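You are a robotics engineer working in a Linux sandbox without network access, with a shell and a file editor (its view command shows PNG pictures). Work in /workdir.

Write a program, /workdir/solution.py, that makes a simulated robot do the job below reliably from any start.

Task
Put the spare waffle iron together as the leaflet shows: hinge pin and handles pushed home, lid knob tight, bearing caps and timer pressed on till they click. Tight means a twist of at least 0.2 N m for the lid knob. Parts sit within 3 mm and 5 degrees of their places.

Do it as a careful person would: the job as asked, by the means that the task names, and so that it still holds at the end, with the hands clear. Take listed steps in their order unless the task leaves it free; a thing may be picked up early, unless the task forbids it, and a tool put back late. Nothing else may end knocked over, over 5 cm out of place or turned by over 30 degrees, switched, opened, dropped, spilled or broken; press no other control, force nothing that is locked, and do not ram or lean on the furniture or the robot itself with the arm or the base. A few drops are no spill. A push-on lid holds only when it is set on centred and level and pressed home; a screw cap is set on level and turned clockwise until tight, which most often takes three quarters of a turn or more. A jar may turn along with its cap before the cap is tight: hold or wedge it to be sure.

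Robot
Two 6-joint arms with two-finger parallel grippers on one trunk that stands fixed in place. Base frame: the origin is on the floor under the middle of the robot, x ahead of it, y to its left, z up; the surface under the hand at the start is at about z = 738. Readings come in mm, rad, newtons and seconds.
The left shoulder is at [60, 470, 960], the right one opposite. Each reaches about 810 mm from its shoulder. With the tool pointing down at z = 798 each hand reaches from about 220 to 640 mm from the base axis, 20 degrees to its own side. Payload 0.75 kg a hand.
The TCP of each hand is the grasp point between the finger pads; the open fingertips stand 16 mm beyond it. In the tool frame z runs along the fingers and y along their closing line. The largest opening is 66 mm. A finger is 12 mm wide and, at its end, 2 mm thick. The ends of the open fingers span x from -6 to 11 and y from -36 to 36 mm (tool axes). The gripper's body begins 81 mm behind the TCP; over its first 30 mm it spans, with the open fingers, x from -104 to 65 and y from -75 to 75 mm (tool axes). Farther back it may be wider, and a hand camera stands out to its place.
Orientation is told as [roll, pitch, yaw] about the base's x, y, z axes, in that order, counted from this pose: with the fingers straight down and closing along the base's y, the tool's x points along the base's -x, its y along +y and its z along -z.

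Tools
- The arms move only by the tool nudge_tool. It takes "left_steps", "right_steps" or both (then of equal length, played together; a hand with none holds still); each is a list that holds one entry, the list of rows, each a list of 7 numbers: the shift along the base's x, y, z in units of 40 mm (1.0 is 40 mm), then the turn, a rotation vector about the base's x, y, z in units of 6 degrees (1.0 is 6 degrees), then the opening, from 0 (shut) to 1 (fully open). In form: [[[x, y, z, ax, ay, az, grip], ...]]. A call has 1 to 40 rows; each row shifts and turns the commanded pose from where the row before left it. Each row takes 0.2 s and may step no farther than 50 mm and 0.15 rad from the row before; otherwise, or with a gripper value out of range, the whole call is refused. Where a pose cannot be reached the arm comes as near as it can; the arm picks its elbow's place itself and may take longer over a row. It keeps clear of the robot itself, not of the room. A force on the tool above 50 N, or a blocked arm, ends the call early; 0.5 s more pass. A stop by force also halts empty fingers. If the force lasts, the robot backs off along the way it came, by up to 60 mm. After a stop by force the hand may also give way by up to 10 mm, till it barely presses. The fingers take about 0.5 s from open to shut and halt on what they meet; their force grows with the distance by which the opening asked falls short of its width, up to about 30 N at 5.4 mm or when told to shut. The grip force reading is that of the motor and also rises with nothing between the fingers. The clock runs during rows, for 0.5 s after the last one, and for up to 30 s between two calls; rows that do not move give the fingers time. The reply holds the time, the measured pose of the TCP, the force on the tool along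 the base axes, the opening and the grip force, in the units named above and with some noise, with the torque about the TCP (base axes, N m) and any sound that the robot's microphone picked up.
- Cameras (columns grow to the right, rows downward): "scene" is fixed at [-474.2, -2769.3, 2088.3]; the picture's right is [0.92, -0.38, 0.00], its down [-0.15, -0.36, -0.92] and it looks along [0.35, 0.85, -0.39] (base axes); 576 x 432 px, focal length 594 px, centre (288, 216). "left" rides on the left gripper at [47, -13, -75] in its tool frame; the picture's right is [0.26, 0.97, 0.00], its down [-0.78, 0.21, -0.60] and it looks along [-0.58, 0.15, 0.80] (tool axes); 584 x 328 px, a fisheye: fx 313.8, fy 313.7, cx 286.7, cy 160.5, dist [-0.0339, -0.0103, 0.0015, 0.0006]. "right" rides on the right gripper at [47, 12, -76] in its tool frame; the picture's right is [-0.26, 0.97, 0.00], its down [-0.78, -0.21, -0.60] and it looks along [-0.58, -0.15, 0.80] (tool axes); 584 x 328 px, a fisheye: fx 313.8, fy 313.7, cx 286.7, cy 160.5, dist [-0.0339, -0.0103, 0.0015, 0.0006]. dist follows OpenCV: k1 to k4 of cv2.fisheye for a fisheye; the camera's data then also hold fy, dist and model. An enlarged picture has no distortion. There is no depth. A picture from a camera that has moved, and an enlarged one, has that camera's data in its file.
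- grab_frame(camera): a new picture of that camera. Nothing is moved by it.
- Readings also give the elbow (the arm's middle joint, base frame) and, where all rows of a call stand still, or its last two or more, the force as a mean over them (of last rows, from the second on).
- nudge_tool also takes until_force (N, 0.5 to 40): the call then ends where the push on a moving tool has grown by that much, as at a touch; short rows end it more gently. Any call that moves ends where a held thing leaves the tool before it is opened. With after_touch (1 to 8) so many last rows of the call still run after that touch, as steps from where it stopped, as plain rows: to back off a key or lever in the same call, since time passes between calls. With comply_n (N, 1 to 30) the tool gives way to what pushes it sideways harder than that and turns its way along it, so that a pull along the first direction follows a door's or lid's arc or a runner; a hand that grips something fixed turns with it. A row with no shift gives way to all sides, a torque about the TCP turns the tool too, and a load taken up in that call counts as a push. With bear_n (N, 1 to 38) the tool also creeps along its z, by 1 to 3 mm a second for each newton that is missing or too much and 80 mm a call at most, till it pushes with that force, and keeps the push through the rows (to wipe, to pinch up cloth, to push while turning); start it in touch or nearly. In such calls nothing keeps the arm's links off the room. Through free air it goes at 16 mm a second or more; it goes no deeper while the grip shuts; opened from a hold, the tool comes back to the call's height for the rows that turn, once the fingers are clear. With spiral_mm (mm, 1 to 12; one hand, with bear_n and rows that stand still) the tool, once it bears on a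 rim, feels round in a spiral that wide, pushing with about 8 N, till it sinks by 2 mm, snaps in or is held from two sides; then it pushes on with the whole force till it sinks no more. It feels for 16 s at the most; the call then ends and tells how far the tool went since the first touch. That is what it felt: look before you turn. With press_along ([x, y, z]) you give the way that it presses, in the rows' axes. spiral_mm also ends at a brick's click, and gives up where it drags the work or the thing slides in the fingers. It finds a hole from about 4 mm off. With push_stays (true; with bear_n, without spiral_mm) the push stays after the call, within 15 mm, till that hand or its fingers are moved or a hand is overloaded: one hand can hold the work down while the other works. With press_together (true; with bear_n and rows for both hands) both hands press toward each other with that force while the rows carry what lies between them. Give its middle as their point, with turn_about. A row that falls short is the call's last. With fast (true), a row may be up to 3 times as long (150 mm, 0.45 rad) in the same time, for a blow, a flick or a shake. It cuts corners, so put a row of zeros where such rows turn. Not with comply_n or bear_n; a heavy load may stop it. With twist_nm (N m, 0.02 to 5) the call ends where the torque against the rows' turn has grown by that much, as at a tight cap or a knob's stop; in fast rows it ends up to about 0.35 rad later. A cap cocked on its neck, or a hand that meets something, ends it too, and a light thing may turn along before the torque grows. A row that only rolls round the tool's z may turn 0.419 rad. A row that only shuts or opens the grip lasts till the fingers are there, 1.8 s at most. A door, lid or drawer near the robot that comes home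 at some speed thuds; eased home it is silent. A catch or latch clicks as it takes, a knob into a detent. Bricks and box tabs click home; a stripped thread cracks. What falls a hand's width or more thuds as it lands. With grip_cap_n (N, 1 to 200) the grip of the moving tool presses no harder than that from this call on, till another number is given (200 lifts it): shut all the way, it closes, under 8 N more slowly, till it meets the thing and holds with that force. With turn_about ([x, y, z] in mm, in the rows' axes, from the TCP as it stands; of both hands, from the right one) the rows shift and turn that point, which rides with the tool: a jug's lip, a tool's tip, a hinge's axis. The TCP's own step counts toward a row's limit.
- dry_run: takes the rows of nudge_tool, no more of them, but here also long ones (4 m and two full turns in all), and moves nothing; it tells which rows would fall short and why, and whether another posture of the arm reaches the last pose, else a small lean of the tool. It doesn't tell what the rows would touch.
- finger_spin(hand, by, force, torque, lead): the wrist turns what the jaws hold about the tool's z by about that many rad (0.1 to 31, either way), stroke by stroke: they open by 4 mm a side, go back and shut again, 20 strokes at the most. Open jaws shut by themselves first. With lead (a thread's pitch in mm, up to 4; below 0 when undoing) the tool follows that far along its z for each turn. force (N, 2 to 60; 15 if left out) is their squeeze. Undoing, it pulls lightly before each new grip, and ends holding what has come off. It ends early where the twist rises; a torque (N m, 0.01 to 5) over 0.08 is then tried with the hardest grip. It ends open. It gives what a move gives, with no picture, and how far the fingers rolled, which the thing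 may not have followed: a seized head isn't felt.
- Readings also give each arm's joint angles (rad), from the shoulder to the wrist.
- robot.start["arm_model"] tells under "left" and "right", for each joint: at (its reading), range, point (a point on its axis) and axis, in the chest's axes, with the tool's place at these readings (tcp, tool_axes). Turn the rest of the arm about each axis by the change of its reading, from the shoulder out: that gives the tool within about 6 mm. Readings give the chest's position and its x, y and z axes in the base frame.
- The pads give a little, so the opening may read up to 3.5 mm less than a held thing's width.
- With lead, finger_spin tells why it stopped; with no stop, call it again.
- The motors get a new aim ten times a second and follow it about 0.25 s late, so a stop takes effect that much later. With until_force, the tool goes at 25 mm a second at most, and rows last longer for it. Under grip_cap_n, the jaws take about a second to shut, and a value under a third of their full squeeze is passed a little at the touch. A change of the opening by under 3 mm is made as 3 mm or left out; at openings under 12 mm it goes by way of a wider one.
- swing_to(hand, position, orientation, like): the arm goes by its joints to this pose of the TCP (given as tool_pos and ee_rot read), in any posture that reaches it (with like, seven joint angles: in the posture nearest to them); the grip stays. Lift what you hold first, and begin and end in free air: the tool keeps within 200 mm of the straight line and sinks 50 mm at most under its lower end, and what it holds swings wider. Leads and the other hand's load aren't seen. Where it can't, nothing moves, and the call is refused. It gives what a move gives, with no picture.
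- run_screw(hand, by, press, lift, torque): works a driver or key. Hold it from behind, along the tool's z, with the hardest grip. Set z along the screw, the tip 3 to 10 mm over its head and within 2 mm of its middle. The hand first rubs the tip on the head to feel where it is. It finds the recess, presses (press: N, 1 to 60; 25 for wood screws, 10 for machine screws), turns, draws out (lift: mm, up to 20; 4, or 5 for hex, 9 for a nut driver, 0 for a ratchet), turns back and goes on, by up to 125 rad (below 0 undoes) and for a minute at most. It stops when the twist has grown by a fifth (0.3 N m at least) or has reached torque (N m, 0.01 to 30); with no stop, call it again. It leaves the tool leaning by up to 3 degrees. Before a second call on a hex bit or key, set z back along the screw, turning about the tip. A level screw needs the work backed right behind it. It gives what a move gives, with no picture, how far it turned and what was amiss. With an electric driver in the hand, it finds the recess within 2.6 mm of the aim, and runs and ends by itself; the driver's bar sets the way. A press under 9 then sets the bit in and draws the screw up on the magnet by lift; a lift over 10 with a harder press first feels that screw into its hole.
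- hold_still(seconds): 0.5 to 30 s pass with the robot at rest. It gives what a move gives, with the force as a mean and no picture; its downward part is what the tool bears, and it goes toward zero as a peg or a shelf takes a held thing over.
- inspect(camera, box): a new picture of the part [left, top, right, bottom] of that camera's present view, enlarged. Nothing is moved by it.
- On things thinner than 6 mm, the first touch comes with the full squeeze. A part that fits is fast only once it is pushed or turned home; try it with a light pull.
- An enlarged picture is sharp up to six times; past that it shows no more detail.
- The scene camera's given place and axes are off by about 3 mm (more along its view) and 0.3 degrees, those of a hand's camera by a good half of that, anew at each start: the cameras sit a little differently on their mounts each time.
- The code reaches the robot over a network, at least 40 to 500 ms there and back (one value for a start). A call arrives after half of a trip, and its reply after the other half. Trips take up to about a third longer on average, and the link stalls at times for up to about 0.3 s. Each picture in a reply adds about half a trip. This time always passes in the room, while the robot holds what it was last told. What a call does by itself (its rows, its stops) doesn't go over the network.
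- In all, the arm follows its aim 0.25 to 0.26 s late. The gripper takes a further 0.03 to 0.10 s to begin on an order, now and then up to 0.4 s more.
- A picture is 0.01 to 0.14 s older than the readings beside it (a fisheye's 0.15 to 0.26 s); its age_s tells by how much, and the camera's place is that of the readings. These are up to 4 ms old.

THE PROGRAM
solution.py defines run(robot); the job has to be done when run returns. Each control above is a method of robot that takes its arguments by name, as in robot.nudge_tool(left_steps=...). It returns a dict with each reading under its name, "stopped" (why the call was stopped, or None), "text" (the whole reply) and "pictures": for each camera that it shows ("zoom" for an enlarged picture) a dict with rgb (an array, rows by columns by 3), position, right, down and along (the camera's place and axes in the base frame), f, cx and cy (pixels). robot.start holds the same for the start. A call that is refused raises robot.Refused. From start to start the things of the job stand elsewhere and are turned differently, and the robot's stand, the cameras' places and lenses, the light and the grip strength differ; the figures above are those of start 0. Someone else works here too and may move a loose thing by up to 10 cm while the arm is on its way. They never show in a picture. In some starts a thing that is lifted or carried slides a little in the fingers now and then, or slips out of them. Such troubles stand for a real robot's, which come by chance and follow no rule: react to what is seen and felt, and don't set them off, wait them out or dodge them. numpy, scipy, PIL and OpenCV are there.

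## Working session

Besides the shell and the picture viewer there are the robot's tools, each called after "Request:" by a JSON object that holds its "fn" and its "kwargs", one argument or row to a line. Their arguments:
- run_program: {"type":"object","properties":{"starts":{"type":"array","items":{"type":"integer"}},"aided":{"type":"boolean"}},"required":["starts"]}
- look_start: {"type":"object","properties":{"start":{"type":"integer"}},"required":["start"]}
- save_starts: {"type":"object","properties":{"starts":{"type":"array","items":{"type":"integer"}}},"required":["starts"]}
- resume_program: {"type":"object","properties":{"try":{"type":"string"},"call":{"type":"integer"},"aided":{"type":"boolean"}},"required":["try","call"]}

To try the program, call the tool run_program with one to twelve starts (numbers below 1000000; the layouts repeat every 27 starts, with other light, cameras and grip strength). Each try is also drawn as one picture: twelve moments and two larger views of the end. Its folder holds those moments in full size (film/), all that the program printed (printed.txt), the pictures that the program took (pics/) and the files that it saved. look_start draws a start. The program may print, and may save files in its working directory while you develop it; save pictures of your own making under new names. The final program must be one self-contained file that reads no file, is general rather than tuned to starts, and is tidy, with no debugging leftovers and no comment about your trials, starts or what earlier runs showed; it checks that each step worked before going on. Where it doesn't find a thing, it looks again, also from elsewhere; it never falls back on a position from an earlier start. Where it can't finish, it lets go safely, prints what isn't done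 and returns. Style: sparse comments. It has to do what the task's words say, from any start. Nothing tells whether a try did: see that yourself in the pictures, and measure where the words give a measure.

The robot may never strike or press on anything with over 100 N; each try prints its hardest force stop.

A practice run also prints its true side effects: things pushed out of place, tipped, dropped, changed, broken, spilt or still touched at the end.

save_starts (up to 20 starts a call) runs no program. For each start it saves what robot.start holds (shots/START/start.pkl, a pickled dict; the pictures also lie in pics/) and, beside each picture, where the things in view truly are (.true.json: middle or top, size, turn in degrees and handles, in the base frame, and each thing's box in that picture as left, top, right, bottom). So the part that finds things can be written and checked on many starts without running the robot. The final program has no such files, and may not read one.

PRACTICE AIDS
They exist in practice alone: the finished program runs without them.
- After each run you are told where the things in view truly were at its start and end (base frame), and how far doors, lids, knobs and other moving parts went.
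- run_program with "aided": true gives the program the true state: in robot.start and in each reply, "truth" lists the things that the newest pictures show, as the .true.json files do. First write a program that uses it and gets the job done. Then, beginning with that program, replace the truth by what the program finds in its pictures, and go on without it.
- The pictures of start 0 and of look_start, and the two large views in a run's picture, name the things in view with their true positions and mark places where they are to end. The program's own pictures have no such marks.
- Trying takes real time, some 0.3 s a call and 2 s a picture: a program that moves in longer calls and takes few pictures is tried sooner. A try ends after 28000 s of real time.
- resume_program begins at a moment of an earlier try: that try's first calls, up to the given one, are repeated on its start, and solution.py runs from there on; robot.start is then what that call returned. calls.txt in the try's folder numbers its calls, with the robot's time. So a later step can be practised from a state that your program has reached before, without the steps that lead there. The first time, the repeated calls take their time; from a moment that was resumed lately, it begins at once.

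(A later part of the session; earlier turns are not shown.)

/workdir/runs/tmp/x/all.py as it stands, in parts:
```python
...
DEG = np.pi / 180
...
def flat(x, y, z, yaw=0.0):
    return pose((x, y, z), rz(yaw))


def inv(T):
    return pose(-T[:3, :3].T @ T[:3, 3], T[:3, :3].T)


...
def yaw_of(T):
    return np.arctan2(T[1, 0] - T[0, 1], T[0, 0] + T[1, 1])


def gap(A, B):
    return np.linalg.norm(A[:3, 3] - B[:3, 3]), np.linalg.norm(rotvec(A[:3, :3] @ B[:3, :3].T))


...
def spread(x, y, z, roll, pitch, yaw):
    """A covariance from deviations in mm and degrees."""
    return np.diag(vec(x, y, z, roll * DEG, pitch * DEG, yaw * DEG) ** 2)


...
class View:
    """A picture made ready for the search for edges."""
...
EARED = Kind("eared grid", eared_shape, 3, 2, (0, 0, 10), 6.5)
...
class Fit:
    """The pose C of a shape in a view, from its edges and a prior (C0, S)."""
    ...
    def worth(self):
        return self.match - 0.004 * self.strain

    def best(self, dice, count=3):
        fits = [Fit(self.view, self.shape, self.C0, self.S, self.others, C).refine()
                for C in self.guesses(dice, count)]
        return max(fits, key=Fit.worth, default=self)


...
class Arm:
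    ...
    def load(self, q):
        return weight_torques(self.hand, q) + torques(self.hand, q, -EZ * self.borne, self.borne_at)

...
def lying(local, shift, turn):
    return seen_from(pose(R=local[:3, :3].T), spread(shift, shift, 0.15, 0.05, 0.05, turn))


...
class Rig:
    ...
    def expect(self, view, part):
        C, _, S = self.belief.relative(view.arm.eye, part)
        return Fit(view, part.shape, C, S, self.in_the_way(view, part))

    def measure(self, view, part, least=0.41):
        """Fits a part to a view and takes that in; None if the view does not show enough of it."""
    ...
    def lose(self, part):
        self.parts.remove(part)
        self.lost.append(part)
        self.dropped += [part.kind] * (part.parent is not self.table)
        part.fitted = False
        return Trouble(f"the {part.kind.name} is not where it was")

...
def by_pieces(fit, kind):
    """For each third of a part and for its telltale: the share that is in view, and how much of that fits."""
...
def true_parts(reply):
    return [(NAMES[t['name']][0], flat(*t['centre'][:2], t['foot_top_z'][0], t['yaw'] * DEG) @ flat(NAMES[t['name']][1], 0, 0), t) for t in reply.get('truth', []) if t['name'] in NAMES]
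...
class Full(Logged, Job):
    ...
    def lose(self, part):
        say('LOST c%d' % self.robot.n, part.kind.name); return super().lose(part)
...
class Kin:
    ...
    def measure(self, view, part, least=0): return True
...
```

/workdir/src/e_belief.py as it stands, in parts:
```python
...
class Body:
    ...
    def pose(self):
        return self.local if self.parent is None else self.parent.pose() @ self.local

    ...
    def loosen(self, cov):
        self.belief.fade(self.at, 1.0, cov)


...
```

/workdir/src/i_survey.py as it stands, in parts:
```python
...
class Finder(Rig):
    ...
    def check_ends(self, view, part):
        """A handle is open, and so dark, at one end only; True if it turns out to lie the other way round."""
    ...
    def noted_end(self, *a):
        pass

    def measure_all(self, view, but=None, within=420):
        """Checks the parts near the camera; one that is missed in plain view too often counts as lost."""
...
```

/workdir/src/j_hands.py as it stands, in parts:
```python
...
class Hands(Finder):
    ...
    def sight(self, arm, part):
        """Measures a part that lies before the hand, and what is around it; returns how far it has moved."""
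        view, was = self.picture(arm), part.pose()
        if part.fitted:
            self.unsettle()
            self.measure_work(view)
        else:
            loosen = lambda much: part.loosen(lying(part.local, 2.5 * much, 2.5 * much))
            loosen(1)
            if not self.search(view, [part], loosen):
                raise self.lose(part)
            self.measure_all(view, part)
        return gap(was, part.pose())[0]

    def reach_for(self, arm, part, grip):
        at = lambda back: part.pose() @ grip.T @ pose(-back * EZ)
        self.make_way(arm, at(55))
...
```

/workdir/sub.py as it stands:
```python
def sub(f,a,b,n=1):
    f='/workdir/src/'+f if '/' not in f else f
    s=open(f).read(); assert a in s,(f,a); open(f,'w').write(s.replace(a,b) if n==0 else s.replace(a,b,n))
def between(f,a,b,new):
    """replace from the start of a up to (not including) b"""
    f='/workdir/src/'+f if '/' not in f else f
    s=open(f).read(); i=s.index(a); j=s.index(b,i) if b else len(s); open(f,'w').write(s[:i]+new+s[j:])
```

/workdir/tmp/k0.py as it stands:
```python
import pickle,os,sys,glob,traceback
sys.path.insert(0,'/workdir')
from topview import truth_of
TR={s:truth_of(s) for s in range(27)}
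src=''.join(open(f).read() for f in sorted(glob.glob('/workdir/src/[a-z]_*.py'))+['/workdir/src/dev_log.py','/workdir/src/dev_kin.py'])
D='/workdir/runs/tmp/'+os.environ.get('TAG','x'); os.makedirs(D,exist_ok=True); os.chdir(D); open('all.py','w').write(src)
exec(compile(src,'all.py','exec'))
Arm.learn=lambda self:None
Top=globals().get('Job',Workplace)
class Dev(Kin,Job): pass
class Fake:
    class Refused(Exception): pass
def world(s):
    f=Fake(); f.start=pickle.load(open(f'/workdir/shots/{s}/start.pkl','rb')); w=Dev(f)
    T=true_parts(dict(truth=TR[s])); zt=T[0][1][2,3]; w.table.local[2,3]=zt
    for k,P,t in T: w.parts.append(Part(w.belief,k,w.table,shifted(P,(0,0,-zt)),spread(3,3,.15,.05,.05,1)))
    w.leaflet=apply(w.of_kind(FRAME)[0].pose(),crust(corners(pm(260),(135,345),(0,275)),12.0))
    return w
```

View /workdir/tmp/a.png

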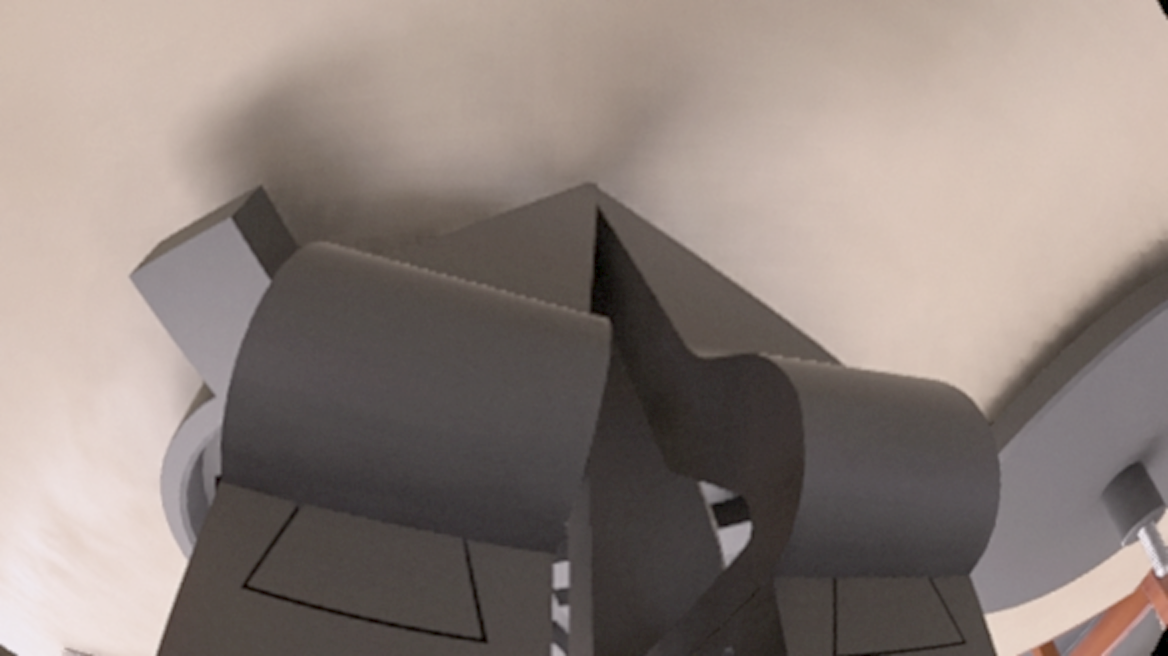

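```bash
cd /workdir && sed -n '1,215p' src/i_survey.py; sed -n '/^class Fit/,$p' src/e_belief.py
```

```text
# ---------------------------------------------------------------- looking over the table

LARGE = (FRAME, EARED, BOSSED, LID, HOUSING, PAN)
SMALL = (BLOCK, HANDLE, PIN, TIMER, CAP, KNOB)
PAIRS = (BLOCK, HANDLE, CAP)
LOOKS = {"right": ((400, -560), (690, -620), (640, -360), (590, -150), (380, -260), (380, -80)),
         "left": ((400, 260), (680, 380), (630, 140), (560, -80), (380, -20))}
MIDDLES = ((600, -150), (660, -230), (560, -60), (700, -80), (500, -260), (450, -100), (600, 80), (600, -400))
FACES = {FRAME: 20, HOUSING: 26, EARED: 25, BOSSED: 16, LID: 35}
STENCILS = {}
HOLLOW = np.array([(-36.5, y, z) for y in range(-5, 6, 2) for z in range(7, 14)])
RIM = np.array([(-36.8, y, z) for y in pm(10.3) for z in range(3, 18, 2)]
               + [(-36.8, y, z) for y in range(-9, 10, 2) for z in pm(8.2, 10)])
BLANK = {PAN: np.array([(x, y, 2.5) for x in range(-70, 71, 7) for y in range(-60, 61, 7)]),
         BOSSED: np.array([r * u + 15.5 * EZ for u in around(8) for r in range(45, 78, 6)])}


def clutter(fit, kind):
    """What counts against a plain part, whose few edges fit much else: edges where its face should be blank."""
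    if kind not in BLANK:
        return 0.0
    P = apply(fit.C, BLANK[kind])
    shown = fit.view.inside(fit.view.cam.pixels(P))
    for shape, C in [(fit.shape, fit.C), *fit.others]:
        shown &= ~shape.hides(apply(inv(C), P), inv(C)[:3, 3])
    u, v = fit.view.cam.pixels(P)[shown].round().astype(int).T
    return max(0.05, (fit.view.edge_maps(2)[:, v, u].max(0) > 0.5).sum() / (shown.sum() + 1))


def telltale(kind, X):
    """The edges that tell a part from one that is much like it, or from itself turned round."""
    x, y, z = X.T
    return {EARED: abs(y) > 88, HOUSING: (z > 28) | (x > 182), PAN: z > 17, LID: abs(x) > 97,
            KNOB: (z > 16) | (z < 1)}.get(kind, z > 16)


def by_pieces(fit, kind):
    """For each third of a part and for its telltale: the share that is in view, and how much of that fits."""
    eye = inv(fit.C)[:3, 3]
    X, seen, _ = fit.shape.facing(eye)
    seen[seen] = ~fit.shape.hides(X[seen], eye)
    along = X[:, np.ptp(X[:, :2], axis=0).argmax()]
    third = np.digitize(along, np.percentile(along[seen], (33, 67)))
    pieces = np.array([third == 0, third == 1, third == 2, telltale(kind, X)])
    t = fit.trace(9999)
    if len(t.uv) < 12:
        return np.zeros((2, 4))
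    t.search(4)
    trust = t.pull(fit.C, max(1.0, 0.25 * fit.view.cam.f[0] / np.linalg.norm(eye)))[1]
    shown = pieces[:, t.index]
    return shown.sum(1) / (pieces[:, seen].sum(1) + 1e-9), shown @ (trust * t.telling()) / (shown @ t.telling() + 1e-9)


class Trial:
    """A kind of part tried at a place in a view."""

    def __init__(self, kind, local, fit, bar):
        self.kind, self.local, self.fit, self.rank, self.good = kind, local, fit, 0.0, False
        if fit.shown > (60 if kind in LARGE else 10) and fit.strain < 30:
            shares, fits = by_pieces(fit, kind)
            worth = fit.worth() - max(0.0, 0.5 - tint(fit.view, kind, fit.C)) - clutter(fit, kind)
            self.rank = worth + 0.4 * (fits[3] - 0.5) * (shares[3] > 0.2) - 0.07 * (kind in BLANK)
            self.good = worth > bar and fits.min() > 0.35 and shares.min() > (0.4 if kind in LARGE else 0.7)


class Finder(Rig):
    def __init__(self, robot):
        super().__init__(robot)
        self.probe = Part(self.belief, KNOB, self.table, np.eye(4), np.zeros((6, 6)))
        self.turn, self.level, self.leads, self.handled = 0, 0, [], []

    def of_kind(self, kind):
        return [p for p in self.parts if p.kind is kind]

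    def missing(self):
        return [k for k in LARGE + SMALL if len(self.of_kind(k)) < 1 + (k in PAIRS)]

    def sought(self):
        return [kind for kind in self.missing() if not self.level or kind in self.dropped]

    def levels(self):
        """The heights at which parts are sought: on the table first; what has fallen may lie on something else."""
        faces = {round((self.over_table(p)[2, 3] + FACES[p.kind]) / 18) * 18 for p in self.parts if p.kind in FACES}
        return [0] + sorted(faces) * any(p.kind in self.dropped for p in self.lost)

    def over_table(self, part):
        return inv(self.table.pose()) @ part.pose()

    def exposed(self, part):
        """The points of a part on which nothing can lie at the present level."""
        P = apply(part.pose(), part.kind.coarse)
        return P[P[:, 2] > self.table.pose()[2, 3] + self.level + 35] if self.level and part.kind in LARGE else P

    def heights_at(self, T):
        """The heights over the table of all that is at some place."""
        P = np.vstack([apply(self.over_table(p), p.kind.coarse) for p in self.parts])
        return np.r_[0, P[np.linalg.norm(P[:, :2] - T[:2, 3], axis=1) < 20, 2]]

    def landing(self, part):
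        return level_with(part.pose(), shifted(self.table.pose(), self.heights_at(part.pose()).max() * EZ))

    def unexplained(self, view, claimed=()):
        """The pixels that show no known thing."""
        back, other = inv(view.arm.eye.pose()), self.other(view.arm)
        covered = np.zeros(view.free.shape, np.uint8)
        clouds = [(self.exposed(p), 7) for p in self.parts] + [(P, 7) for P in claimed] + [
            (self.leaflet, 11), (apply(other.pose(), hand_points(66)), 15), (other.limbs(), 45)]
        for P, radius in clouds:
            P = apply(back, P)
            P = P[P[:, 2] > 20]
            sizes = radius * view.cam.f[0] / np.linalg.norm(P, axis=1)
            for uv, size in zip(view.cam.pixels(P).round().astype(int).tolist(), sizes.round().astype(int).tolist()):
                cv2.circle(covered, uv, size, 1, -1)
        return covered == 0

    def candidates(self, view, kind, free):
        if kind not in STENCILS:
            STENCILS[kind] = [(rest, Stencil(kind, rest)) for rest in [UPRIGHT] + toppled(kind)]
        eye, plane, found = inv(self.table.pose()) @ view.arm.eye.pose(), pose(self.level * EZ), []
        low = np.maximum(eye[:2, 3] - 430, (260 if kind in LARGE else 200, -860))
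        high = np.minimum(eye[:2, 3] + 430, (880, 620))
        if self.level:
            low, high = pm(110 + 30 * self.turn, next(p.centre()[:2] for p in self.lost if p.kind is kind))
        for rest, stencil in STENCILS[kind][:None if self.turn or kind in self.handled else 1]:
            sweep = Sweep(view, inv(eye) @ plane, stencil, low, high, free)
            places = sweep.places(kind.turns if abs(rest[2, 2]) > 0.5 else 1, 2 if kind in LARGE else 3)
            found += [(score, [plane @ T @ rest for T in poses]) for score, poses in places
                      if not self.level or np.abs(self.heights_at(poses[0]) - self.level).min() < 15]
        return [(score, poses) for score, poses in found if np.linalg.norm((poses[0] - eye)[:3, 3]) < 600]

    def anywhere(self, kind, local):
        """How little is known of a part's pose at first; one that was dropped may lean on something."""
        leans = self.level > 0 or kind in LARGE and kind in self.dropped
        return lying(local, 60, 30) + seen_from(pose(R=local[:3, :3].T), spread(0, 0, 8, 5, 5, 0)) * leans

    def trial(self, view, kind, local, leeway):
        probe = self.probe
        probe.kind, probe.shape = kind, kind.shape
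        probe.put(self.table, local, self.anywhere(kind, local))
        wide = self.expect(view, probe)
        sight, up = unit(kind.shape.middle - inv(wide.C0)[:3, 3]), local[2, :3]
        pinned = np.zeros((6, 6))
        pinned[:3, :3] = (np.eye(3) - np.outer(sight, sight)) / leeway ** 2
        pinned[3:, 3:] = np.outer(up, up) * (kind.shape.size / leeway) ** 2
        S = np.linalg.inv(np.linalg.inv(wide.S) + pinned)
        wide.C = Fit(view, kind.shape, wide.C0, (S + S.T) / 2, wide.others).best(self.belief.dice).C
        return Trial(kind, local, wide.refine(), 0.67 - 0.02 * self.turn if self.level else 0.58 - 0.04 * self.turn)

    def adopt(self, trial):
        kind, local, fit, view = trial.kind, trial.local, trial.fit, trial.fit.view
        part = next((p for p in self.lost if p.kind is kind), None)
        if part is None:
            part = Part(self.belief, kind, self.table, local, self.anywhere(kind, local))
        else:
            self.lost.remove(part)
            part.put(self.table, local, self.anywhere(kind, local))
        self.belief.take(view.arm.eye, part, fit)
        part.trust, part.sense = 1, 0.0
        self.parts.append(part)
        self.record(view, part, fit, True)
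        self.check_ends(view, part)

    def crowded(self, kind, local):
        P = apply(self.table.pose() @ local, kind.coarse)
        return any((nearest(cKDTree(self.exposed(p)[:, :2]), P[:, :2], 6) < 6).mean() > 0.2
                   for p in self.parts if p.parent is self.table)

    def find_large(self, view):
        """The best fit goes first; one that is too little in view is not taken, but keeps others off its place."""
        free, claimed = self.unexplained(view), []
        hints = [(kind, view.arm.eye.pose(), self.table.pose() @ T) for kind in self.sought() if kind in LARGE
                 for score, poses in self.candidates(view, kind, free) if score > 0.2 for T in poses]
        while hints:
            trials = [self.trial(view, kind, self.sighted_anew(view, eye, T), 5.0) for kind, eye, T in hints]
            self.noted(view, trials)
            best = max(trials, key=lambda t: t.rank)
            if best.good:
                self.adopt(best)
            elif best.rank > 0.55:
                claimed.append(apply(view.arm.eye.pose() @ best.fit.C, best.kind.coarse))
                self.follow_up(best)
            hints = [h for h, t in zip(hints, trials) if t.rank > 0.35 and t.kind in self.missing()
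                     and t is not best and (gap(t.local, best.local)[0] > 100 or best.rank < 0.55 and not best.good)]
        return claimed

    def sighted_anew(self, view, eye, T):
        """The place on the table that a view shows where it showed T, when its camera was thought to be at eye."""
        now = inv(self.table.pose()) @ view.arm.eye.pose()
        T = now @ inv(eye) @ T
        return flat(*(now + (T - now) * (now[2, 3] - self.level) / (now - T)[2, 3])[:2, 3], self.level, yaw_of(T))

    def find_small(self, view, claimed):
        """Each place that may show a small part is enlarged, and all kinds that come into question are tried on it."""
        free, arm = self.unexplained(view, claimed), view.arm
        hints = [(score, kind, T) for kind in self.sought() if kind in SMALL
                 for score, poses in self.candidates(view, kind, free) if score > 0.45 for T in poses]
        for _, _, at in sorted(hints, key=lambda h: -h[0]):
            here = [h for h in hints if gap(h[2], at)[0] < 25]
            hints = [h for h in hints if gap(h[2], at)[0] >= 25]
            here = [(kind, T) for _, kind, T in here if kind in self.missing() and not self.crowded(kind, T)]
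            if here:
                close = self.picture(arm, apply(self.table.pose() @ at, (0, 0, 15)), 130)
                trials = [self.trial(close, kind, T, 3.0) for kind, T in here]
                self.noted(close, trials)
                best = max(trials, key=lambda t: t.rank)
                if best.good:
                    self.adopt(best)
                else:
                    self.follow_up(best)

    def follow_up(self, trial):
        if trial.rank > 0.68 - 0.06 * self.turn:
            self.leads.append((trial.kind, trial.fit.view.arm.eye.pose() @ trial.fit.C))
class Fit:
    """The pose C of a shape in a view, from its edges and a prior (C0, S)."""

    def __init__(self, view, shape, C0, S, others=(), start=None):
        self.view, self.shape, self.C0, self.S, self.others = view, shape, C0, S, others
        self.C = C0 if start is None else start
        self.H = np.zeros((6, 6))
        self.match = self.shown = self.strain = 0.0

    def trace(self, most=400):
        return Trace(self.view, self.shape, self.C, self.others, most)

    def guesses(self, dice, count=3):
        """The likeliest poses, by trying many from the prior on the edge maps."""
        t = self.trace(140)
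        if len(t.uv) < 12:
            return []
        root = np.linalg.cholesky(self.S)
        P, cam = apply(self.C, t.X), self.view.cam
        flow = np.array([cam.pixels(apply(self.C @ screw(0.01 * e), t.X)) - cam.pixels(P) for e in root.T]) * 100
        reach = np.sqrt(np.mean(((flow * t.normal).sum(2) ** 2).sum(0)))
        if reach < 1.5:
            return [self.C]
        t.weight /= t.weight.sum()

        def scores(z, blur):
            uv = t.uv.astype(np.float32) + np.tensordot(z.astype(np.float32), flow.astype(np.float32), 1) + 0.5
            u, v = (np.clip(uv[..., k], 0, self.view.size[k] - 1).astype(int) for k in (0, 1))
            return self.view.edge_maps(blur)[t.bin, v, u] @ t.weight - 0.004 * (z * z).sum(1)

        blur = 2 if reach < 5 else 4 if reach < 18 else 7
        z = dice.randn(int(np.clip(60 * reach ** 1.7, 600, 16000)), 6) * 1.3
        z[0] = 0
        score, found = scores(z, blur), []
        across = (flow * t.normal).sum(2)
        metric = (across * t.weight) @ across.T
        jog = np.linalg.cholesky(np.linalg.inv(np.eye(6) + metric / blur ** 2))
        for _ in range(count):
            best = z[score.argmax()]
            score[(((z - best) @ metric) * (z - best)).sum(1) < (1.2 * blur) ** 2] = -9
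            for size, fine in ((1.0, blur), (0.6, min(blur, 4)), (0.4, 2), (0.2, 2)):
                near = best + np.vstack([np.zeros(6), dice.randn(300, 6) @ jog.T * size])
                best = near[scores(near, fine).argmax()]
            found.append(self.C @ screw(root @ best))
        return found

    def refine(self):
        stiff = np.linalg.inv(self.S)
        for reach, blurs in ((8, (2.5, 2.0, 1.6, 1.3)), (4, (1.2, 1.0, 1.0))):
            t = self.trace()
            if len(t.uv) < 12:
                self.match = self.shown = 0.0
                return self
            t.search(reach)
            scale = self.view.cam.f[0] / np.linalg.norm(apply(self.C, t.X), axis=1)
            for blur in blurs:
                d, trust = t.pull(self.C, blur)
                w = trust * t.weight
                w *= min(0.3, 24 / (w.sum() + 1e-9)) / (0.45 ** 2 + (0.22 * scale) ** 2)
                J = t.slopes(self.C)
                self.H = (J.T * w) @ J
                off = unscrew(inv(self.C0) @ self.C)
                self.C = self.C @ screw(np.linalg.solve(self.H + stiff, (J.T * w) @ d - stiff @ off))
        weight = t.weight * np.where(t.outline, 1.0, 0.5) * t.telling()
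        self.shown = t.weight.sum()
        self.match = t.pull(self.C, np.maximum(1.0, 0.25 * scale)[:, None])[1] @ weight / weight.sum()
        self.soften(t.X, np.median(scale), stiff)
        return self

    def soften(self, X, scale, stiff):
        """Allows for the errors that all edges of one view share, and for more if the fit is strained."""
        middle = X.mean(0)
        sight = middle - inv(self.C)[:3, 3]
        radius = max(np.sqrt(((X - middle) ** 2).sum(1).mean()), 5.0)
        error = np.hypot(0.15, 0.25 / scale)
        N = np.diag(np.r_[np.full(3, error), np.full(3, error / radius + 0.03 * DEG)] ** 2)
        N[:3, :3] += np.outer(sight, sight) * (1.3 * error / radius) ** 2
        N = adjoint(pose(middle)) @ N @ adjoint(pose(middle)).T
        H = self.H + 0.01 * stiff
        seen = np.linalg.solve(H, (H + stiff) @ unscrew(inv(self.C0) @ self.C))
        N = N + np.linalg.inv(H)
        self.strain = seen @ np.linalg.solve(N + self.S, seen)
        self.H = np.linalg.inv(N * max(1.0, self.strain / 7))
        self.taken = self.C0 @ screw(np.linalg.solve(self.H + stiff, self.H @ seen))

    def worth(self):
        return self.match - 0.004 * self.strain

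    def best(self, dice, count=3):
        fits = [Fit(self.view, self.shape, self.C0, self.S, self.others, C).refine()
                for C in self.guesses(dice, count)]
        return max(fits, key=Fit.worth, default=self)
```

```bash
cd /workdir && sed -n '216,362p' src/i_survey.py; grep -h "eared grid    ok" runs/06[048]_start*/out.txt | awk '{a=$NF; if (a<0) a=-a; if (a>8) n++} END{print n+0, NR}'; grep -l "eared grid    ok.*\] -\?[1-9][0-9]\.[0-9]$" runs/0[3-6]*/out.txt
```

```text
    def noted(self, view, trials):
        pass

    def check_ends(self, view, part):
        """A handle is open, and so dark, at one end only; True if it turns out to lie the other way round."""
        if part.kind is not HANDLE:
            return False
        now = self.expect(view, part)
        fits = [max((Fit(view, part.shape, now.C @ flat(x, 0, 0, yaw), spread(2, 0.5, 0.5, 0.3, 0.3, 1), now.others)
                     .best(self.belief.dice) for x in (0, -7.3)), key=Fit.worth) for yaw in (np.pi, 0)]
        for k, fit in zip(BOTH, fits):
            part.sense += 1.5 * k * fit.match
            sight = inv(fit.C)[:3, 3] - HOLLOW.mean(0)
            pixels = -unit(sight)[0] * 12 * view.cam.f[0] / np.linalg.norm(sight)
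            P = apply(fit.C, np.vstack([HOLLOW, RIM]))
            hidden = any(shape.hides(apply(inv(C), P), inv(C)[:3, 3]).any() for shape, C in now.others)
            if pixels > 9 and view.inside(view.cam.pixels(P)).all() and not hidden:
                u, v = view.cam.pixels(P).round().astype(int).T
                hollow, rim = np.split(view.rgb[v, u].max(1) + 4.0, [len(HOLLOW)])
                part.sense += k * (0.7 - min(1.0, np.percentile(hollow, 25) / np.median(rim))) * min(pixels / 25, 1.5)
                self.noted_end(view, part, k, pixels, np.percentile(hollow, 25) / np.median(rim))
        if part.sense < 0:
            part.sense = -part.sense
            turned = flat((inv(now.C) @ fits[0].C)[0, 3], 0, 0, np.pi)
            part.put(part.parent, part.local @ turned, spread(1.5, 1.5, 0.5, 0.5, 0.5, 1.5))
            return True
        return False

    def noted_end(self, *a):
        pass

    def measure_all(self, view, but=None, within=420):
        """Checks the parts near the camera; one that is missed in plain view too often counts as lost."""
        eye = view.arm.eye.pose()[:3, 3]
        near = [p for p in self.parts if p is not but and np.linalg.norm(p.centre() - eye) < within]
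        for part in sorted(near, key=lambda p: (p.trust < 2, -p.shape.size)):
            if part.trust < 2 and not self.in_plain_view(view, part):
                continue
            seen = self.measure(view, part, 0.41 if part.trust > 1 else 0.51 - 0.03 * self.turn)
            part.trust = min(3, part.trust + (seen is True) - (seen is False and self.in_plain_view(view, part)))
            if part.trust <= 0 and part.parent is self.table and not part.fitted:
                self.lose(part)

    def scan(self, arm):
        view = self.picture(arm)
        self.measure_all(view, within=640)
        for self.level in self.levels():
            self.find_small(view, self.find_large(view))
        self.level = 0

    def find_mouth(self, arm, part):
        """Looks at a handle from one of its ends."""
        sideways = lambda T: -abs(unit((T @ arm.eye.local)[:3, 3] - part.centre()) @ part.pose()[:3, 0])
        poses = [T for far in (230, 300, 380) for T in self.viewpoints(arm, part.centre(), far, (45, 35, 55))]
        if self.go_to_any(arm, sorted(poses, key=lambda T: sideways(T) + 0.1 * self.belief.dice.rand())):
            self.measure_all(self.picture(arm))
            close = self.picture(arm, part.centre(), 110)
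            if part in self.parts and self.measure(close, part) and self.check_ends(close, part):
                self.measure(close, part)

    def in_plain_view(self, view, part):
        fit = self.expect(view, part)
        return by_pieces(fit, part.kind)[0].mean() > 0.7 and np.linalg.norm(fit.C[:3, 3]) < 540

    def look_at(self, arm, at, distance):
        at = at + self.belief.dice.randn(3) * (20, 20, 0) * self.turn
        steepness = np.roll((70, 60, 50, 40), -self.turn)
        if self.go_to_any(arm, self.viewpoints(arm, at, distance, steepness, (290, 120))):
            self.scan(arm)

    def spot_frame(self, view):
        known, self.parts = self.parts, []
        trials = [self.trial(view, FRAME, T @ flat(0, 0, 0, np.pi * (T[0, 1] < 0)), 5.0)
                  for _, poses in self.candidates(view, FRAME, view.free) for T in poses]
        self.parts = known
        self.noted(view, trials)
        best = max(trials, key=lambda t: t.rank, default=None)
        if best is None or not best.good:
            return False
        if self.parts:
            fit = self.expect(view, self.parts[0])
            fit.C = best.fit.C
            self.belief.take(view.arm.eye, self.parts[0], fit.refine())
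            self.record(view, self.parts[0], fit, True)
            return fit.strain < 25
        self.adopt(best)
        return True

    def view_frame(self, arm, wrists):
        """Measures the frame with the wrist turned in some ways; returns how often that worked."""
        frame, seen = self.parts[0], 0
        for wrist in wrists:
            self.leaflet = apply(frame.pose(), crust(corners(pm(260), (135, 345), (0, 275)), 12.0))
            rated = [(np.abs(arm.joints(T)[3::2] - wrist).sum() + max(0, far - 480) / 60, T)
                     for far in (400, 480, 560, 640)
                     for T in self.viewpoints(arm, frame.centre(), far, (60, 70, 50, 40))]
            if self.go_to_any(arm, [T for _, T in sorted(rated, key=lambda r: r[0])]):
                seen += bool(self.measure(self.picture(arm), frame, 0.5))
        return seen

    def get_bearings(self, arm):
        """A hand's camera points some degrees off at first; views of the frame from several sides tell how far."""
        before, parts = self.belief.snapshot(), list(self.parts)
        for k, spot in enumerate(MIDDLES):
            self.turn = k // 3
            at = (parts[0].centre() + (*np.subtract(spot, MIDDLES[0]) / 3, 0) if parts
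                  else apply(self.table.pose(), (*spot, 0)))
            steepness = np.roll((70, 60, 50, 40), -self.turn)
            poses = [T for far in (450, 540) for T in self.viewpoints(arm, at, far, steepness, (290, 120))]
            if self.go_to_any(arm, poses):
                if self.spot_frame(self.picture(arm)) and self.view_frame(arm, ((0.5, 1), (-0.5, -1), (0, 0))) > 1:
                    self.parts[0].trust = 3
                    return
            self.belief.restore(before)
            self.parts = list(parts)
        raise Trouble("the frame is not found")

    def look_round(self):
        """Looks over the table till each part has been seen twice, in each round from other places."""
        self.handled = [p.kind for p in self.lost]
        arms = self.arms if self.lost and self.lost[0].centre()[1] > 0 else self.arms[::-1]
        for self.turn in range(4):
            for arm in arms:
                mine = lambda T: outreach(arm.hand, T) < outreach(self.other(arm).hand, T)
                self.leads += [(p.kind, self.landing(p)) for p in self.lost
                               if mine(p.pose()) and (not self.turn or p.kind in self.dropped)]
                looks = list(LOOKS[arm.hand])
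                for _ in range(16):
                    self.leads = [(k, T) for k, T in self.leads if k in self.missing()]
                    lead = next((k for k, (_, T) in enumerate(self.leads) if mine(T)), None)
                    if lead is not None and (self.lost or not looks):
                        kind, T = self.leads.pop(lead)
                        self.look_at(arm, apply(T, kind.shape.middle), 300 + kind.shape.size)
                        self.leads = [(k, B) for k, B in self.leads if gap(T, B)[0] > 60]
                    elif looks and self.missing():
                        self.look_at(arm, apply(self.table.pose(), (*looks.pop(0), 0)), 450 - 35 * self.turn)
                for part in list(self.parts):
                    if part in self.parts and part.trust < 2 and mine(part.pose()):
                        self.look_at(arm, part.centre(), 260 + part.shape.size)
                for part in self.of_kind(HANDLE):
                    if part.sense < 0.33 and mine(part.pose()) and not part.fitted:
                        self.find_mouth(arm, part)
                self.rest(arm)
        self.turn = 0

    def survey(self):
1 2086
runs/037_start6/out.txt
runs/060_start63/out.txt
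```

```bash
cd /workdir && grep "eared grid" runs/060_start63/out.txt | grep -v " no " | head -8 | cut -c1-190; cat vv.py; sed -n '/def record/,/def advanced/p' src/dev_log.py | cut -c1-260 | head -30
```

```text
=== look right [ 400. -560.  738.] turn 0 c31 cpu 6 ['eared grid', 'bossed grid', 'lid', 'housing', 'drip pan', 'bearing block', 'handle', 'hinge pin', 'timer', 'bearing cap', 'lid knob']
=== look right [ 690. -620.  738.] turn 0 c37 cpu 14 ['eared grid', 'bossed grid', 'housing', 'bearing block', 'handle', 'hinge pin', 'timer', 'bearing cap', 'lid knob']
=== look right [ 640. -360.  738.] turn 0 c44 cpu 23 ['eared grid', 'bossed grid', 'housing', 'bearing block', 'handle', 'hinge pin', 'timer', 'bearing cap', 'lid knob']
=== look right [ 590. -150.  738.] turn 0 c48 cpu 34 ['eared grid', 'bossed grid', 'housing', 'bearing block', 'hinge pin', 'timer', 'bearing cap', 'lid knob']
=== look right [ 380. -260.  738.] turn 0 c54 cpu 42 ['eared grid', 'bossed grid', 'housing', 'bearing block', 'hinge pin', 'timer', 'lid knob']
=== look right [380. -80. 738.] turn 0 c61 cpu 48 ['eared grid', 'bossed grid', 'housing', 'bearing block', 'hinge pin', 'lid knob']
=== look right [352. -40. 749.] turn 0 c66 cpu 52 ['eared grid', 'bossed grid', 'housing']
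=== look right [ 264. -191.  748.] turn 0 c68 cpu 54 ['eared grid', 'bossed grid', 'housing']
import sys,glob,cv2,numpy as np
d=sys.argv[1]; fs=sorted(glob.glob(f'runs/{d}/v*.jpg')); cols=int(sys.argv[2]); k=float(sys.argv[3])
if len(sys.argv)>4:
    sel=[]
    for a in sys.argv[4:]:
        lo,hi=(a.split('-')+[a])[:2]; sel+=[f for f in fs if int(lo)<=int(f[-8:-4])<=int(hi)]
    fs=sel
ims=[cv2.imread(f) for f in fs]; ims=[cv2.resize(i,None,fx=k,fy=k,interpolation=cv2.INTER_AREA if k<1 else cv2.INTER_CUBIC) for i in ims]
rows=[]
for i in range(0,len(ims),cols):
    r=ims[i:i+cols]; h=max(x.shape[0] for x in r); w=max(x.shape[1] for x in ims)
    M=np.zeros((h,w*cols,3),np.uint8)
    for j,x in enumerate(r): M[:x.shape[0],j*w:j*w+x.shape[1]]=x
    rows.append(M)
cv2.imwrite('tmp/a.png',np.vstack(rows)); print(len(ims))
    def record(self, view, part, fit, good):
        if getattr(self, 'cur', None) and self.cur[1] is view: self.cur[2].append((fit.trace().uv, good))
        name = part.kind.name if hasattr(part, 'kind') else 'fingers'
        err = ''
        ts = [T for k, T, t in self.robot.truth if hasattr(part, 'kind') and k is part.kind]
        if ts:
            P = part.pose(); T = min(ts, key=lambda T: np.linalg.norm(T[:3, 3] - P[:3, 3]))
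            err = 'err %s %.1f' % (P[:3, 3] - T[:3, 3], wrap(yaw_of(P) - yaw_of(T), 2 * np.pi / part.kind.turns if part.kind.turns else 1e-9) / DEG)
        say('    v%d %s %-13s %s m%.2f n%3d s%4.1f d%s %s' % (self.robot.n, view.arm.hand[0], name, 'ok ' if good else 'BAD', fit.match, fit.shown, fit.strain, show(inv(fit.C0) @ fit.C), err))
    def noted(self, view, trials):
        for t in sorted(trials, key=lambda t: -t.rank)[:4]:
            fit, kind = t.fit, t.kind
            if t.rank > 0.3:
                P = view.arm.eye.pose() @ fit.C
                k, B, _ = min(self.robot.truth, key=lambda t: np.linalg.norm(t[1][:2, 3] - P[:2, 3]), default=(kind, P, 0))
                say('      try v%d %-13s r%.2f %s m%.2f n%3d s%4.1f tint %.2f sh%s f%s at %s  true %s %.0f mm %.0f deg' % (self.robot.n, kind.name, t.rank, 'GOOD' if t.good else 'no  ', fit.match, fit.shown, fit.strain, tint(view, kind, fit.C), *by_pieces(fit,
    def report2(self, view, part, near, far):
        say('      wide v%d %s %-13s near %.2f n%d far %.2f n%d gain %.2f d%s' % (self.robot.n, view.arm.hand[0], part.kind.name, near.worth(), near.shown, far.worth(), far.shown, far.worth() - near.worth(), show(inv(near.C) @ far.C)))
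    def noted_end(self, view, part, k, pixels, shown):
        say('      end v%d k%d px %.0f shown %.2f sense %.2f' % (self.robot.n, k, pixels, shown, part.sense))
    def advanced(self, arm, goal, way, force):
```

```bash
cd /workdir && grep "eared grid    " runs/060_start63/out.txt | grep -v " no " | head -7 | cut -c1-190; cat > tmp/c9.py <<'E'
exec(open('/workdir/tmp/k0.py').read())
import json
dice=np.random.RandomState(0)
for S in (210,201,202,203,204,206,207,209):
    T0=[P for k,P,t in true_parts(dict(truth=TR[S%27])) if k is EARED][0]
    n=0
    for f in sorted(glob.glob(f'/workdir/runs/069_start{S}/pics/*_left.json'),key=lambda f:int(f.split('/')[-1].split('_')[0])):
        j=json.load(open(f))
        if np.linalg.norm(np.array(j['position'])-T0[:3,3])>235 or int(f.split('/')[-1].split('_')[0])<650: continue
        j['rgb']=cv2.imread(f[:-4]+'png')[:,:,::-1].copy(); v=View(j); v.free=v.rgb.max(2)>0
        C=inv(v.cam.T)@T0
        fit=Fit(v,EARED.shape,C,spread(14,14,8,3,3,4)).best(dice,6)
        fs=[Fit(v,EARED.shape,fit.C@flat(0,0,0,a*DEG),spread(1,1,1,0.3,0.3,4)).best(dice,1) for a in range(0,180,10)]
        print(S,f[-13:-5],'m%.2f'%fit.match,' '.join('%2d'%(100*x.worth()) for x in fs)); print(' '*18,' '.join('%2d'%(100*by_pieces(x,EARED)[1][3]) for x in fs))
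        n+=1
        if n>(S==210): break
E
time python tmp/c9.py
```

```text
      try v79 eared grid    r0.58 GOOD m0.59 n135 s 1.1 tint 0.96 sh[1. 1. 1. 1.] f[0.62 0.58 0.56 0.48] at [679. 256.]  true eared grid 4 mm -15 deg
      try v79 eared grid    r0.58 GOOD m0.59 n135 s 0.8 tint 0.96 sh[1. 1. 1. 1.] f[0.63 0.57 0.56 0.48] at [680. 256.]  true eared grid 4 mm -15 deg
    v79 l eared grid    ok  m0.59 n135 s 0.8 d(7.2 -22.4 1.0 | -0.1 -0.1 2.9) err [2.12 3.74 1.43] -14.5
    v81 l eared grid    BAD m0.47 n192 s 1.5 d(-0.4 1.6 -0.1 | 0.0 -0.1 0.0) err [1.51 4.02 1.51] -14.5
      try v81 eared grid    r0.72 GOOD m0.63 n194 s 0.8 tint 0.97 sh[0.98 0.77 0.61 0.91] f[0.71 0.65 0.65 0.75] at [677. 256.]  true eared grid 4 mm 0 deg
    v81 l eared grid    ok  m0.63 n194 s 0.8 d(-0.4 2.6 1.6 | -0.2 -0.1 -1.5) err [-0.04  3.74  1.6 ] 0.5
    v85 l eared grid    ok  m0.72 n235 s 1.6 d(-0.3 -0.0 1.0 | -0.1 -0.1 -0.3) err [0.91 3.97 0.98] 0.3
210 784_left m0.70 69 67 40 43 41 41 45 40 62 64 62 42 41 42 44 41 43 66
                   66 66 23  7 12 11 18 12 15 15 14  7 14 14 19 23 15 66
210 801_left m0.71 71 68 41 41 41 44 40 42 59 62 60 44 39 43 45 40 41 68
                   69 68 15 11  9 12 12 13 12 13 13 11 12 14 24 21 26 69
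201 834_left m0.73 72 70 41 37 39 37 39 41 64 66 63 44 39 39 39 36 40 68
                   86 86 19 15  7 10 18 14 20 21 21  7  9 15 13 16 21 86
202 704_left m0.34 32 30 30 29 30 31 31 30 33 34 29 27 29 29 28 29 28 32
                   16 38  8  9 19 19 28 46 19 21 24 13 18 17 15 54 13 22
203 797_left m0.73 72 69 43 44 46 44 41 46 62 64 62 43 44 45 44 45 46 69
                   83 83 14 11  3 13  7 13  8  8  8 16 13 11 21 11 10 83
204 787_left m0.73 73 70 37 34 37 40 37 36 65 67 64 39 41 41 42 42 42 71
                   67 70 20  8  4 10  5  7  8  7  8  6  8 19 30 17 14 70
206 754_left m0.76 75 73 44 43 48 46 45 45 65 68 65 46 46 44 46 45 44 73
                   88 88 21 17  8  9 17  9 15 15 15 15 18 22 11 14 13 88
207 776_left m0.68 68 65 33 37 37 38 36 37 61 63 61 38 41 39 42 37 35 66
                   87 87 13 11  6  3 10 15 13 12 12 36  3  3 34 22 20 87
209 838_left m0.73 73 70 40 40 40 43 42 42 63 65 62 41 43 41 45 40 37 70
                   89 89 16 17 14 11 15 14 15 15 16 12 11 19 19 14 12 88
real	0m8.474s
user	0m13.633s
sys	0m0.256s
```

```bash
cd /workdir && cat > tmp/p.py <<'E'
from sub import *
sub('i_survey.py','''        self.check_ends(view, part)

    def crowded''','''        self.check_ends(view, part)
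        self.check_ears(view, part)

    def crowded''')
sub('i_survey.py','''    def noted_end(self, *a):
        pass

''','''    def noted_end(self, *a):
        pass

    def check_ears(self, view, part):
        """The eared grid's rim fits at any turn, so the turn is sought at which its ears and bosses fit too."""
        if part.kind is not EARED:
            return
        now = self.expect(view, part)
        fits = [Fit(view, part.shape, now.C @ flat(0, 0, 0, a * DEG), spread(1, 1, 1, 0.3, 0.3, 4), now.others)
                .best(self.belief.dice, 1) for a in range(0, 180, 15)]
        best = max(fits, key=lambda fit: fit.worth() + 0.4 * by_pieces(fit, EARED)[1][3] + 0.15 * (fit is fits[0]))
        if best is not fits[0]:
            part.local = part.local @ flat(0, 0, 0, yaw_of(inv(now.C) @ best.C))
            part.loosen(lying(part.local, 2, 3))
            self.measure(view, part)

''')
sub('j_hands.py','''                raise self.lose(part)
            self.measure_all(view, part)
        return gap(was, part.pose())[0]
''','''                raise self.lose(part)
            self.check_ears(view, part)
            self.measure_all(view, part)
        far, turned = gap(was, part.pose())
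        return far + 90 * turned * (part.kind is EARED)
''')
E
PYTHONPATH=. python tmp/p.py; sed -n '/^class Body/,/^class Fit/p' src/e_belief.py; for r in runs/068_start*; do echo "$r $(grep ' F8.0 left' $r/out.txt | head -9 | awk '{printf "%s%s(%s) ", $3,$6,$(13)}')"; done; grep ' F8.0 left' -A1 runs/068_start1052/out.txt | head -16 | cut -c1-170
```

```text
class Body:
    def __init__(self, belief, parent, local, cov, shape=None):
        self.belief, self.parent, self.local, self.shape = belief, parent, local, shape
        belief.add(self, cov)

    def pose(self):
        return self.local if self.parent is None else self.parent.pose() @ self.local

    def slopes(self):
        if self.parent is None:
            G = np.zeros((6, len(self.belief.P)))
        else:
            G = adjoint(inv(self.local)) @ self.parent.slopes()
        G[:, self.at] += np.eye(6)
        return G

    def shift(self, dx):
        self.local = self.local @ screw(dx)

    def put(self, parent, local, cov):
        self.parent, self.local = parent, local
        self.belief.fade(self.at, 0.0, cov)

    def loosen(self, cov):
        self.belief.fade(self.at, 1.0, cov)


class Fit:
runs/068_start1002 r15.4(-1.5) r9.7(-0.7) r6.9(-0.4) r5.4(0.1) r2.5(0.3) r3.3(-0.0) r-0.7(0.5) r-0.4(0.3) l12.6(0.4) 
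runs/068_start1006 r-23.0(1.6) r-18.4(2.3) r17.8(-0.9) r14.3(-0.6) r13.5(-0.5) r10.9(-0.2) r8.1(-0.1) r5.3(0.1) r11.4(-0.4) 
runs/068_start1008 r15.0(-0.4) r10.7(-0.2) r8.0(-0.2) r6.2(0.2) r4.6(0.0) r2.7(-0.0) r2.5(-0.2) r16.5(-0.1) r18.4(-0.6) 
runs/068_start1015 r-1.6(0.5) r-1.5(0.5) r-1.8(0.2) r-2.7(0.2) r0.7(0.1) r-0.1(-0.0) r-0.3(-0.3) l1.3(-0.0) 
runs/068_start1018 r6.7(-0.6) r4.5(-0.3) r4.4(-0.2) r2.7(-0.3) r1.9(-0.1) r1.7(0.2) r-1.8(0.3) r3.6(0.1) l8.1(0.5) 
runs/068_start1023 r1.9(-0.4) r-2.2(0.2) r2.0(-0.1) r1.2(-0.1) r-0.9(0.1) r0.6(0.0) r-0.0(0.3) l6.0(0.4) l2.4(0.3) 
runs/068_start1027 r11.0(-0.7) r8.7(-0.9) r5.2(-0.1) r5.3(-0.4) r3.9(0.2) r3.1(-0.1) r3.9(-0.2) r1.1(0.3) 
runs/068_start1029 r11.2(-1.2) r5.5(-0.4) r6.3(-0.2) r3.6(0.1) r2.3(0.2) r1.5(0.4) r0.5(0.1) r2.6(0.1) l12.0(0.6) 
runs/068_start1047 r10.9(-0.7) r6.3(-0.5) r7.6(-0.1) r1.9(0.1) r0.2(0.2) r5.2(-0.2) r-2.5(0.3) r-0.1(0.4) l6.3(0.3) 
runs/068_start1052 r4.8(-0.7) r3.8(-0.4) r3.9(-0.3) r5.7(-0.4) r3.9(-0.6) r1.6(-0.0) r3.9(-0.1) r5.3(-0.4) l8.0(0.3) 
runs/068_start1056 r9.0(-0.9) r5.1(-0.6) r5.5(-0.5) r5.8(-0.4) r2.9(-0.0) r2.2(0.0) r2.4(0.1) r10.4(-0.3) r10.5(-0.6) 
runs/068_start79 r11.4(-1.4) r6.5(-0.5) r5.2(-0.4) r3.6(-0.1) r1.8(0.0) r-0.5(0.1) r1.6(0.3) r-0.6(0.3) l13.2(0.5) 
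      adv c311 r F8.0 left 4.8 off (4.6 -8.2 1.4 | -0.2 -0.7 -0.3) w49.7 f[23.  4.  5.] dq[2.4 1.  1.8 0.8 1.3 0.6]
    v312 r frame         ok  m0.66 n358 s14.8 d(0.7 2.6 -1.9 | -0.3 -0.1 -0.5) err [  0.31 -11.88   0.25] -1.6
      adv c313 r F8.0 left 3.8 off (3.7 -6.7 1.6 | -0.0 -0.4 -0.6) w49.7 f[23.  3.  6.] dq[2.8 1.1 1.7 0.8 1.3 0.5]
    v314 r frame         ok  m0.64 n359 s 8.2 d(-1.4 0.2 -1.3 | -0.2 -0.1 -0.2) err [  0.18 -10.89   0.02] -0.8
      adv c315 r F8.0 left 3.9 off (3.8 -5.4 1.7 | 0.0 -0.3 -0.4) w49.7 f[23.  3.  9.] dq[3.1 1.1 1.8 0.8 1.2 0.7]
    v316 r frame         ok  m0.64 n359 s 5.9 d(-1.6 -0.0 -1.0 | -0.2 -0.1 0.1) err [ 0.12 -9.5  -0.19] -0.7
      adv c317 r F8.0 left 5.7 off (5.6 -4.1 1.6 | 0.0 -0.4 -0.5) w49.7 f[21.  0.  9.] dq[3.4 1.  2.2 1.1 1.1 0.6]
    v318 r frame         ok  m0.68 n357 s 4.8 d(-0.0 0.1 -0.9 | -0.2 -0.0 0.0) err [ 0.02 -9.47 -0.41] -0.7
      adv c319 r F8.0 left 3.9 off (3.8 -3.5 1.8 | 0.1 -0.6 -0.7) w49.7 f[21.  1. 11.] dq[3.7 1.3 1.8 1.2 1.5 0.3]
    v320 r frame         ok  m0.65 n358 s 2.8 d(0.8 0.1 -0.7 | -0.1 -0.0 -0.2) err [ 0.28 -9.69 -0.58] -0.9
      adv c321 r F8.0 left 1.6 off (1.6 -0.2 1.6 | 0.0 -0.0 -0.7) w49.7 f[20.  0. 10.] dq[ 3.5  1.2  2.1  1.1  0.9 -0.1]
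    v322 r frame         ok  m0.61 n361 s 5.3 d(3.7 0.1 -0.8 | -0.1 -0.1 -0.3) err [ 0.49 -8.92 -0.8 ] -1.2
      adv c323 r F8.0 left 3.9 off (3.8 -4.0 1.6 | -0.0 -0.1 -0.7) w49.7 f[21. -0. 14.] dq[4.3 1.3 2.  1.3 0.9 0.2]
    v324 r frame         ok  m0.64 n360 s 2.2 d(1.7 0.1 -0.5 | -0.1 -0.1 0.2) err [ 0.39 -8.63 -0.95] -1.0
      adv c325 r F8.0 left 5.3 off (5.2 -4.0 1.6 | 0.1 -0.4 -0.7) w49.7 f[24. -0. 16.] dq[4.9 1.4 2.  1.5 1.  0.3]
    v326 r frame         ok  m0.63 n360 s 4.7 d(-1.3 0.3 -0.6 | -0.0 -0.1 -0.2) err [-0.17 -2.62 -1.13] -1.2
```

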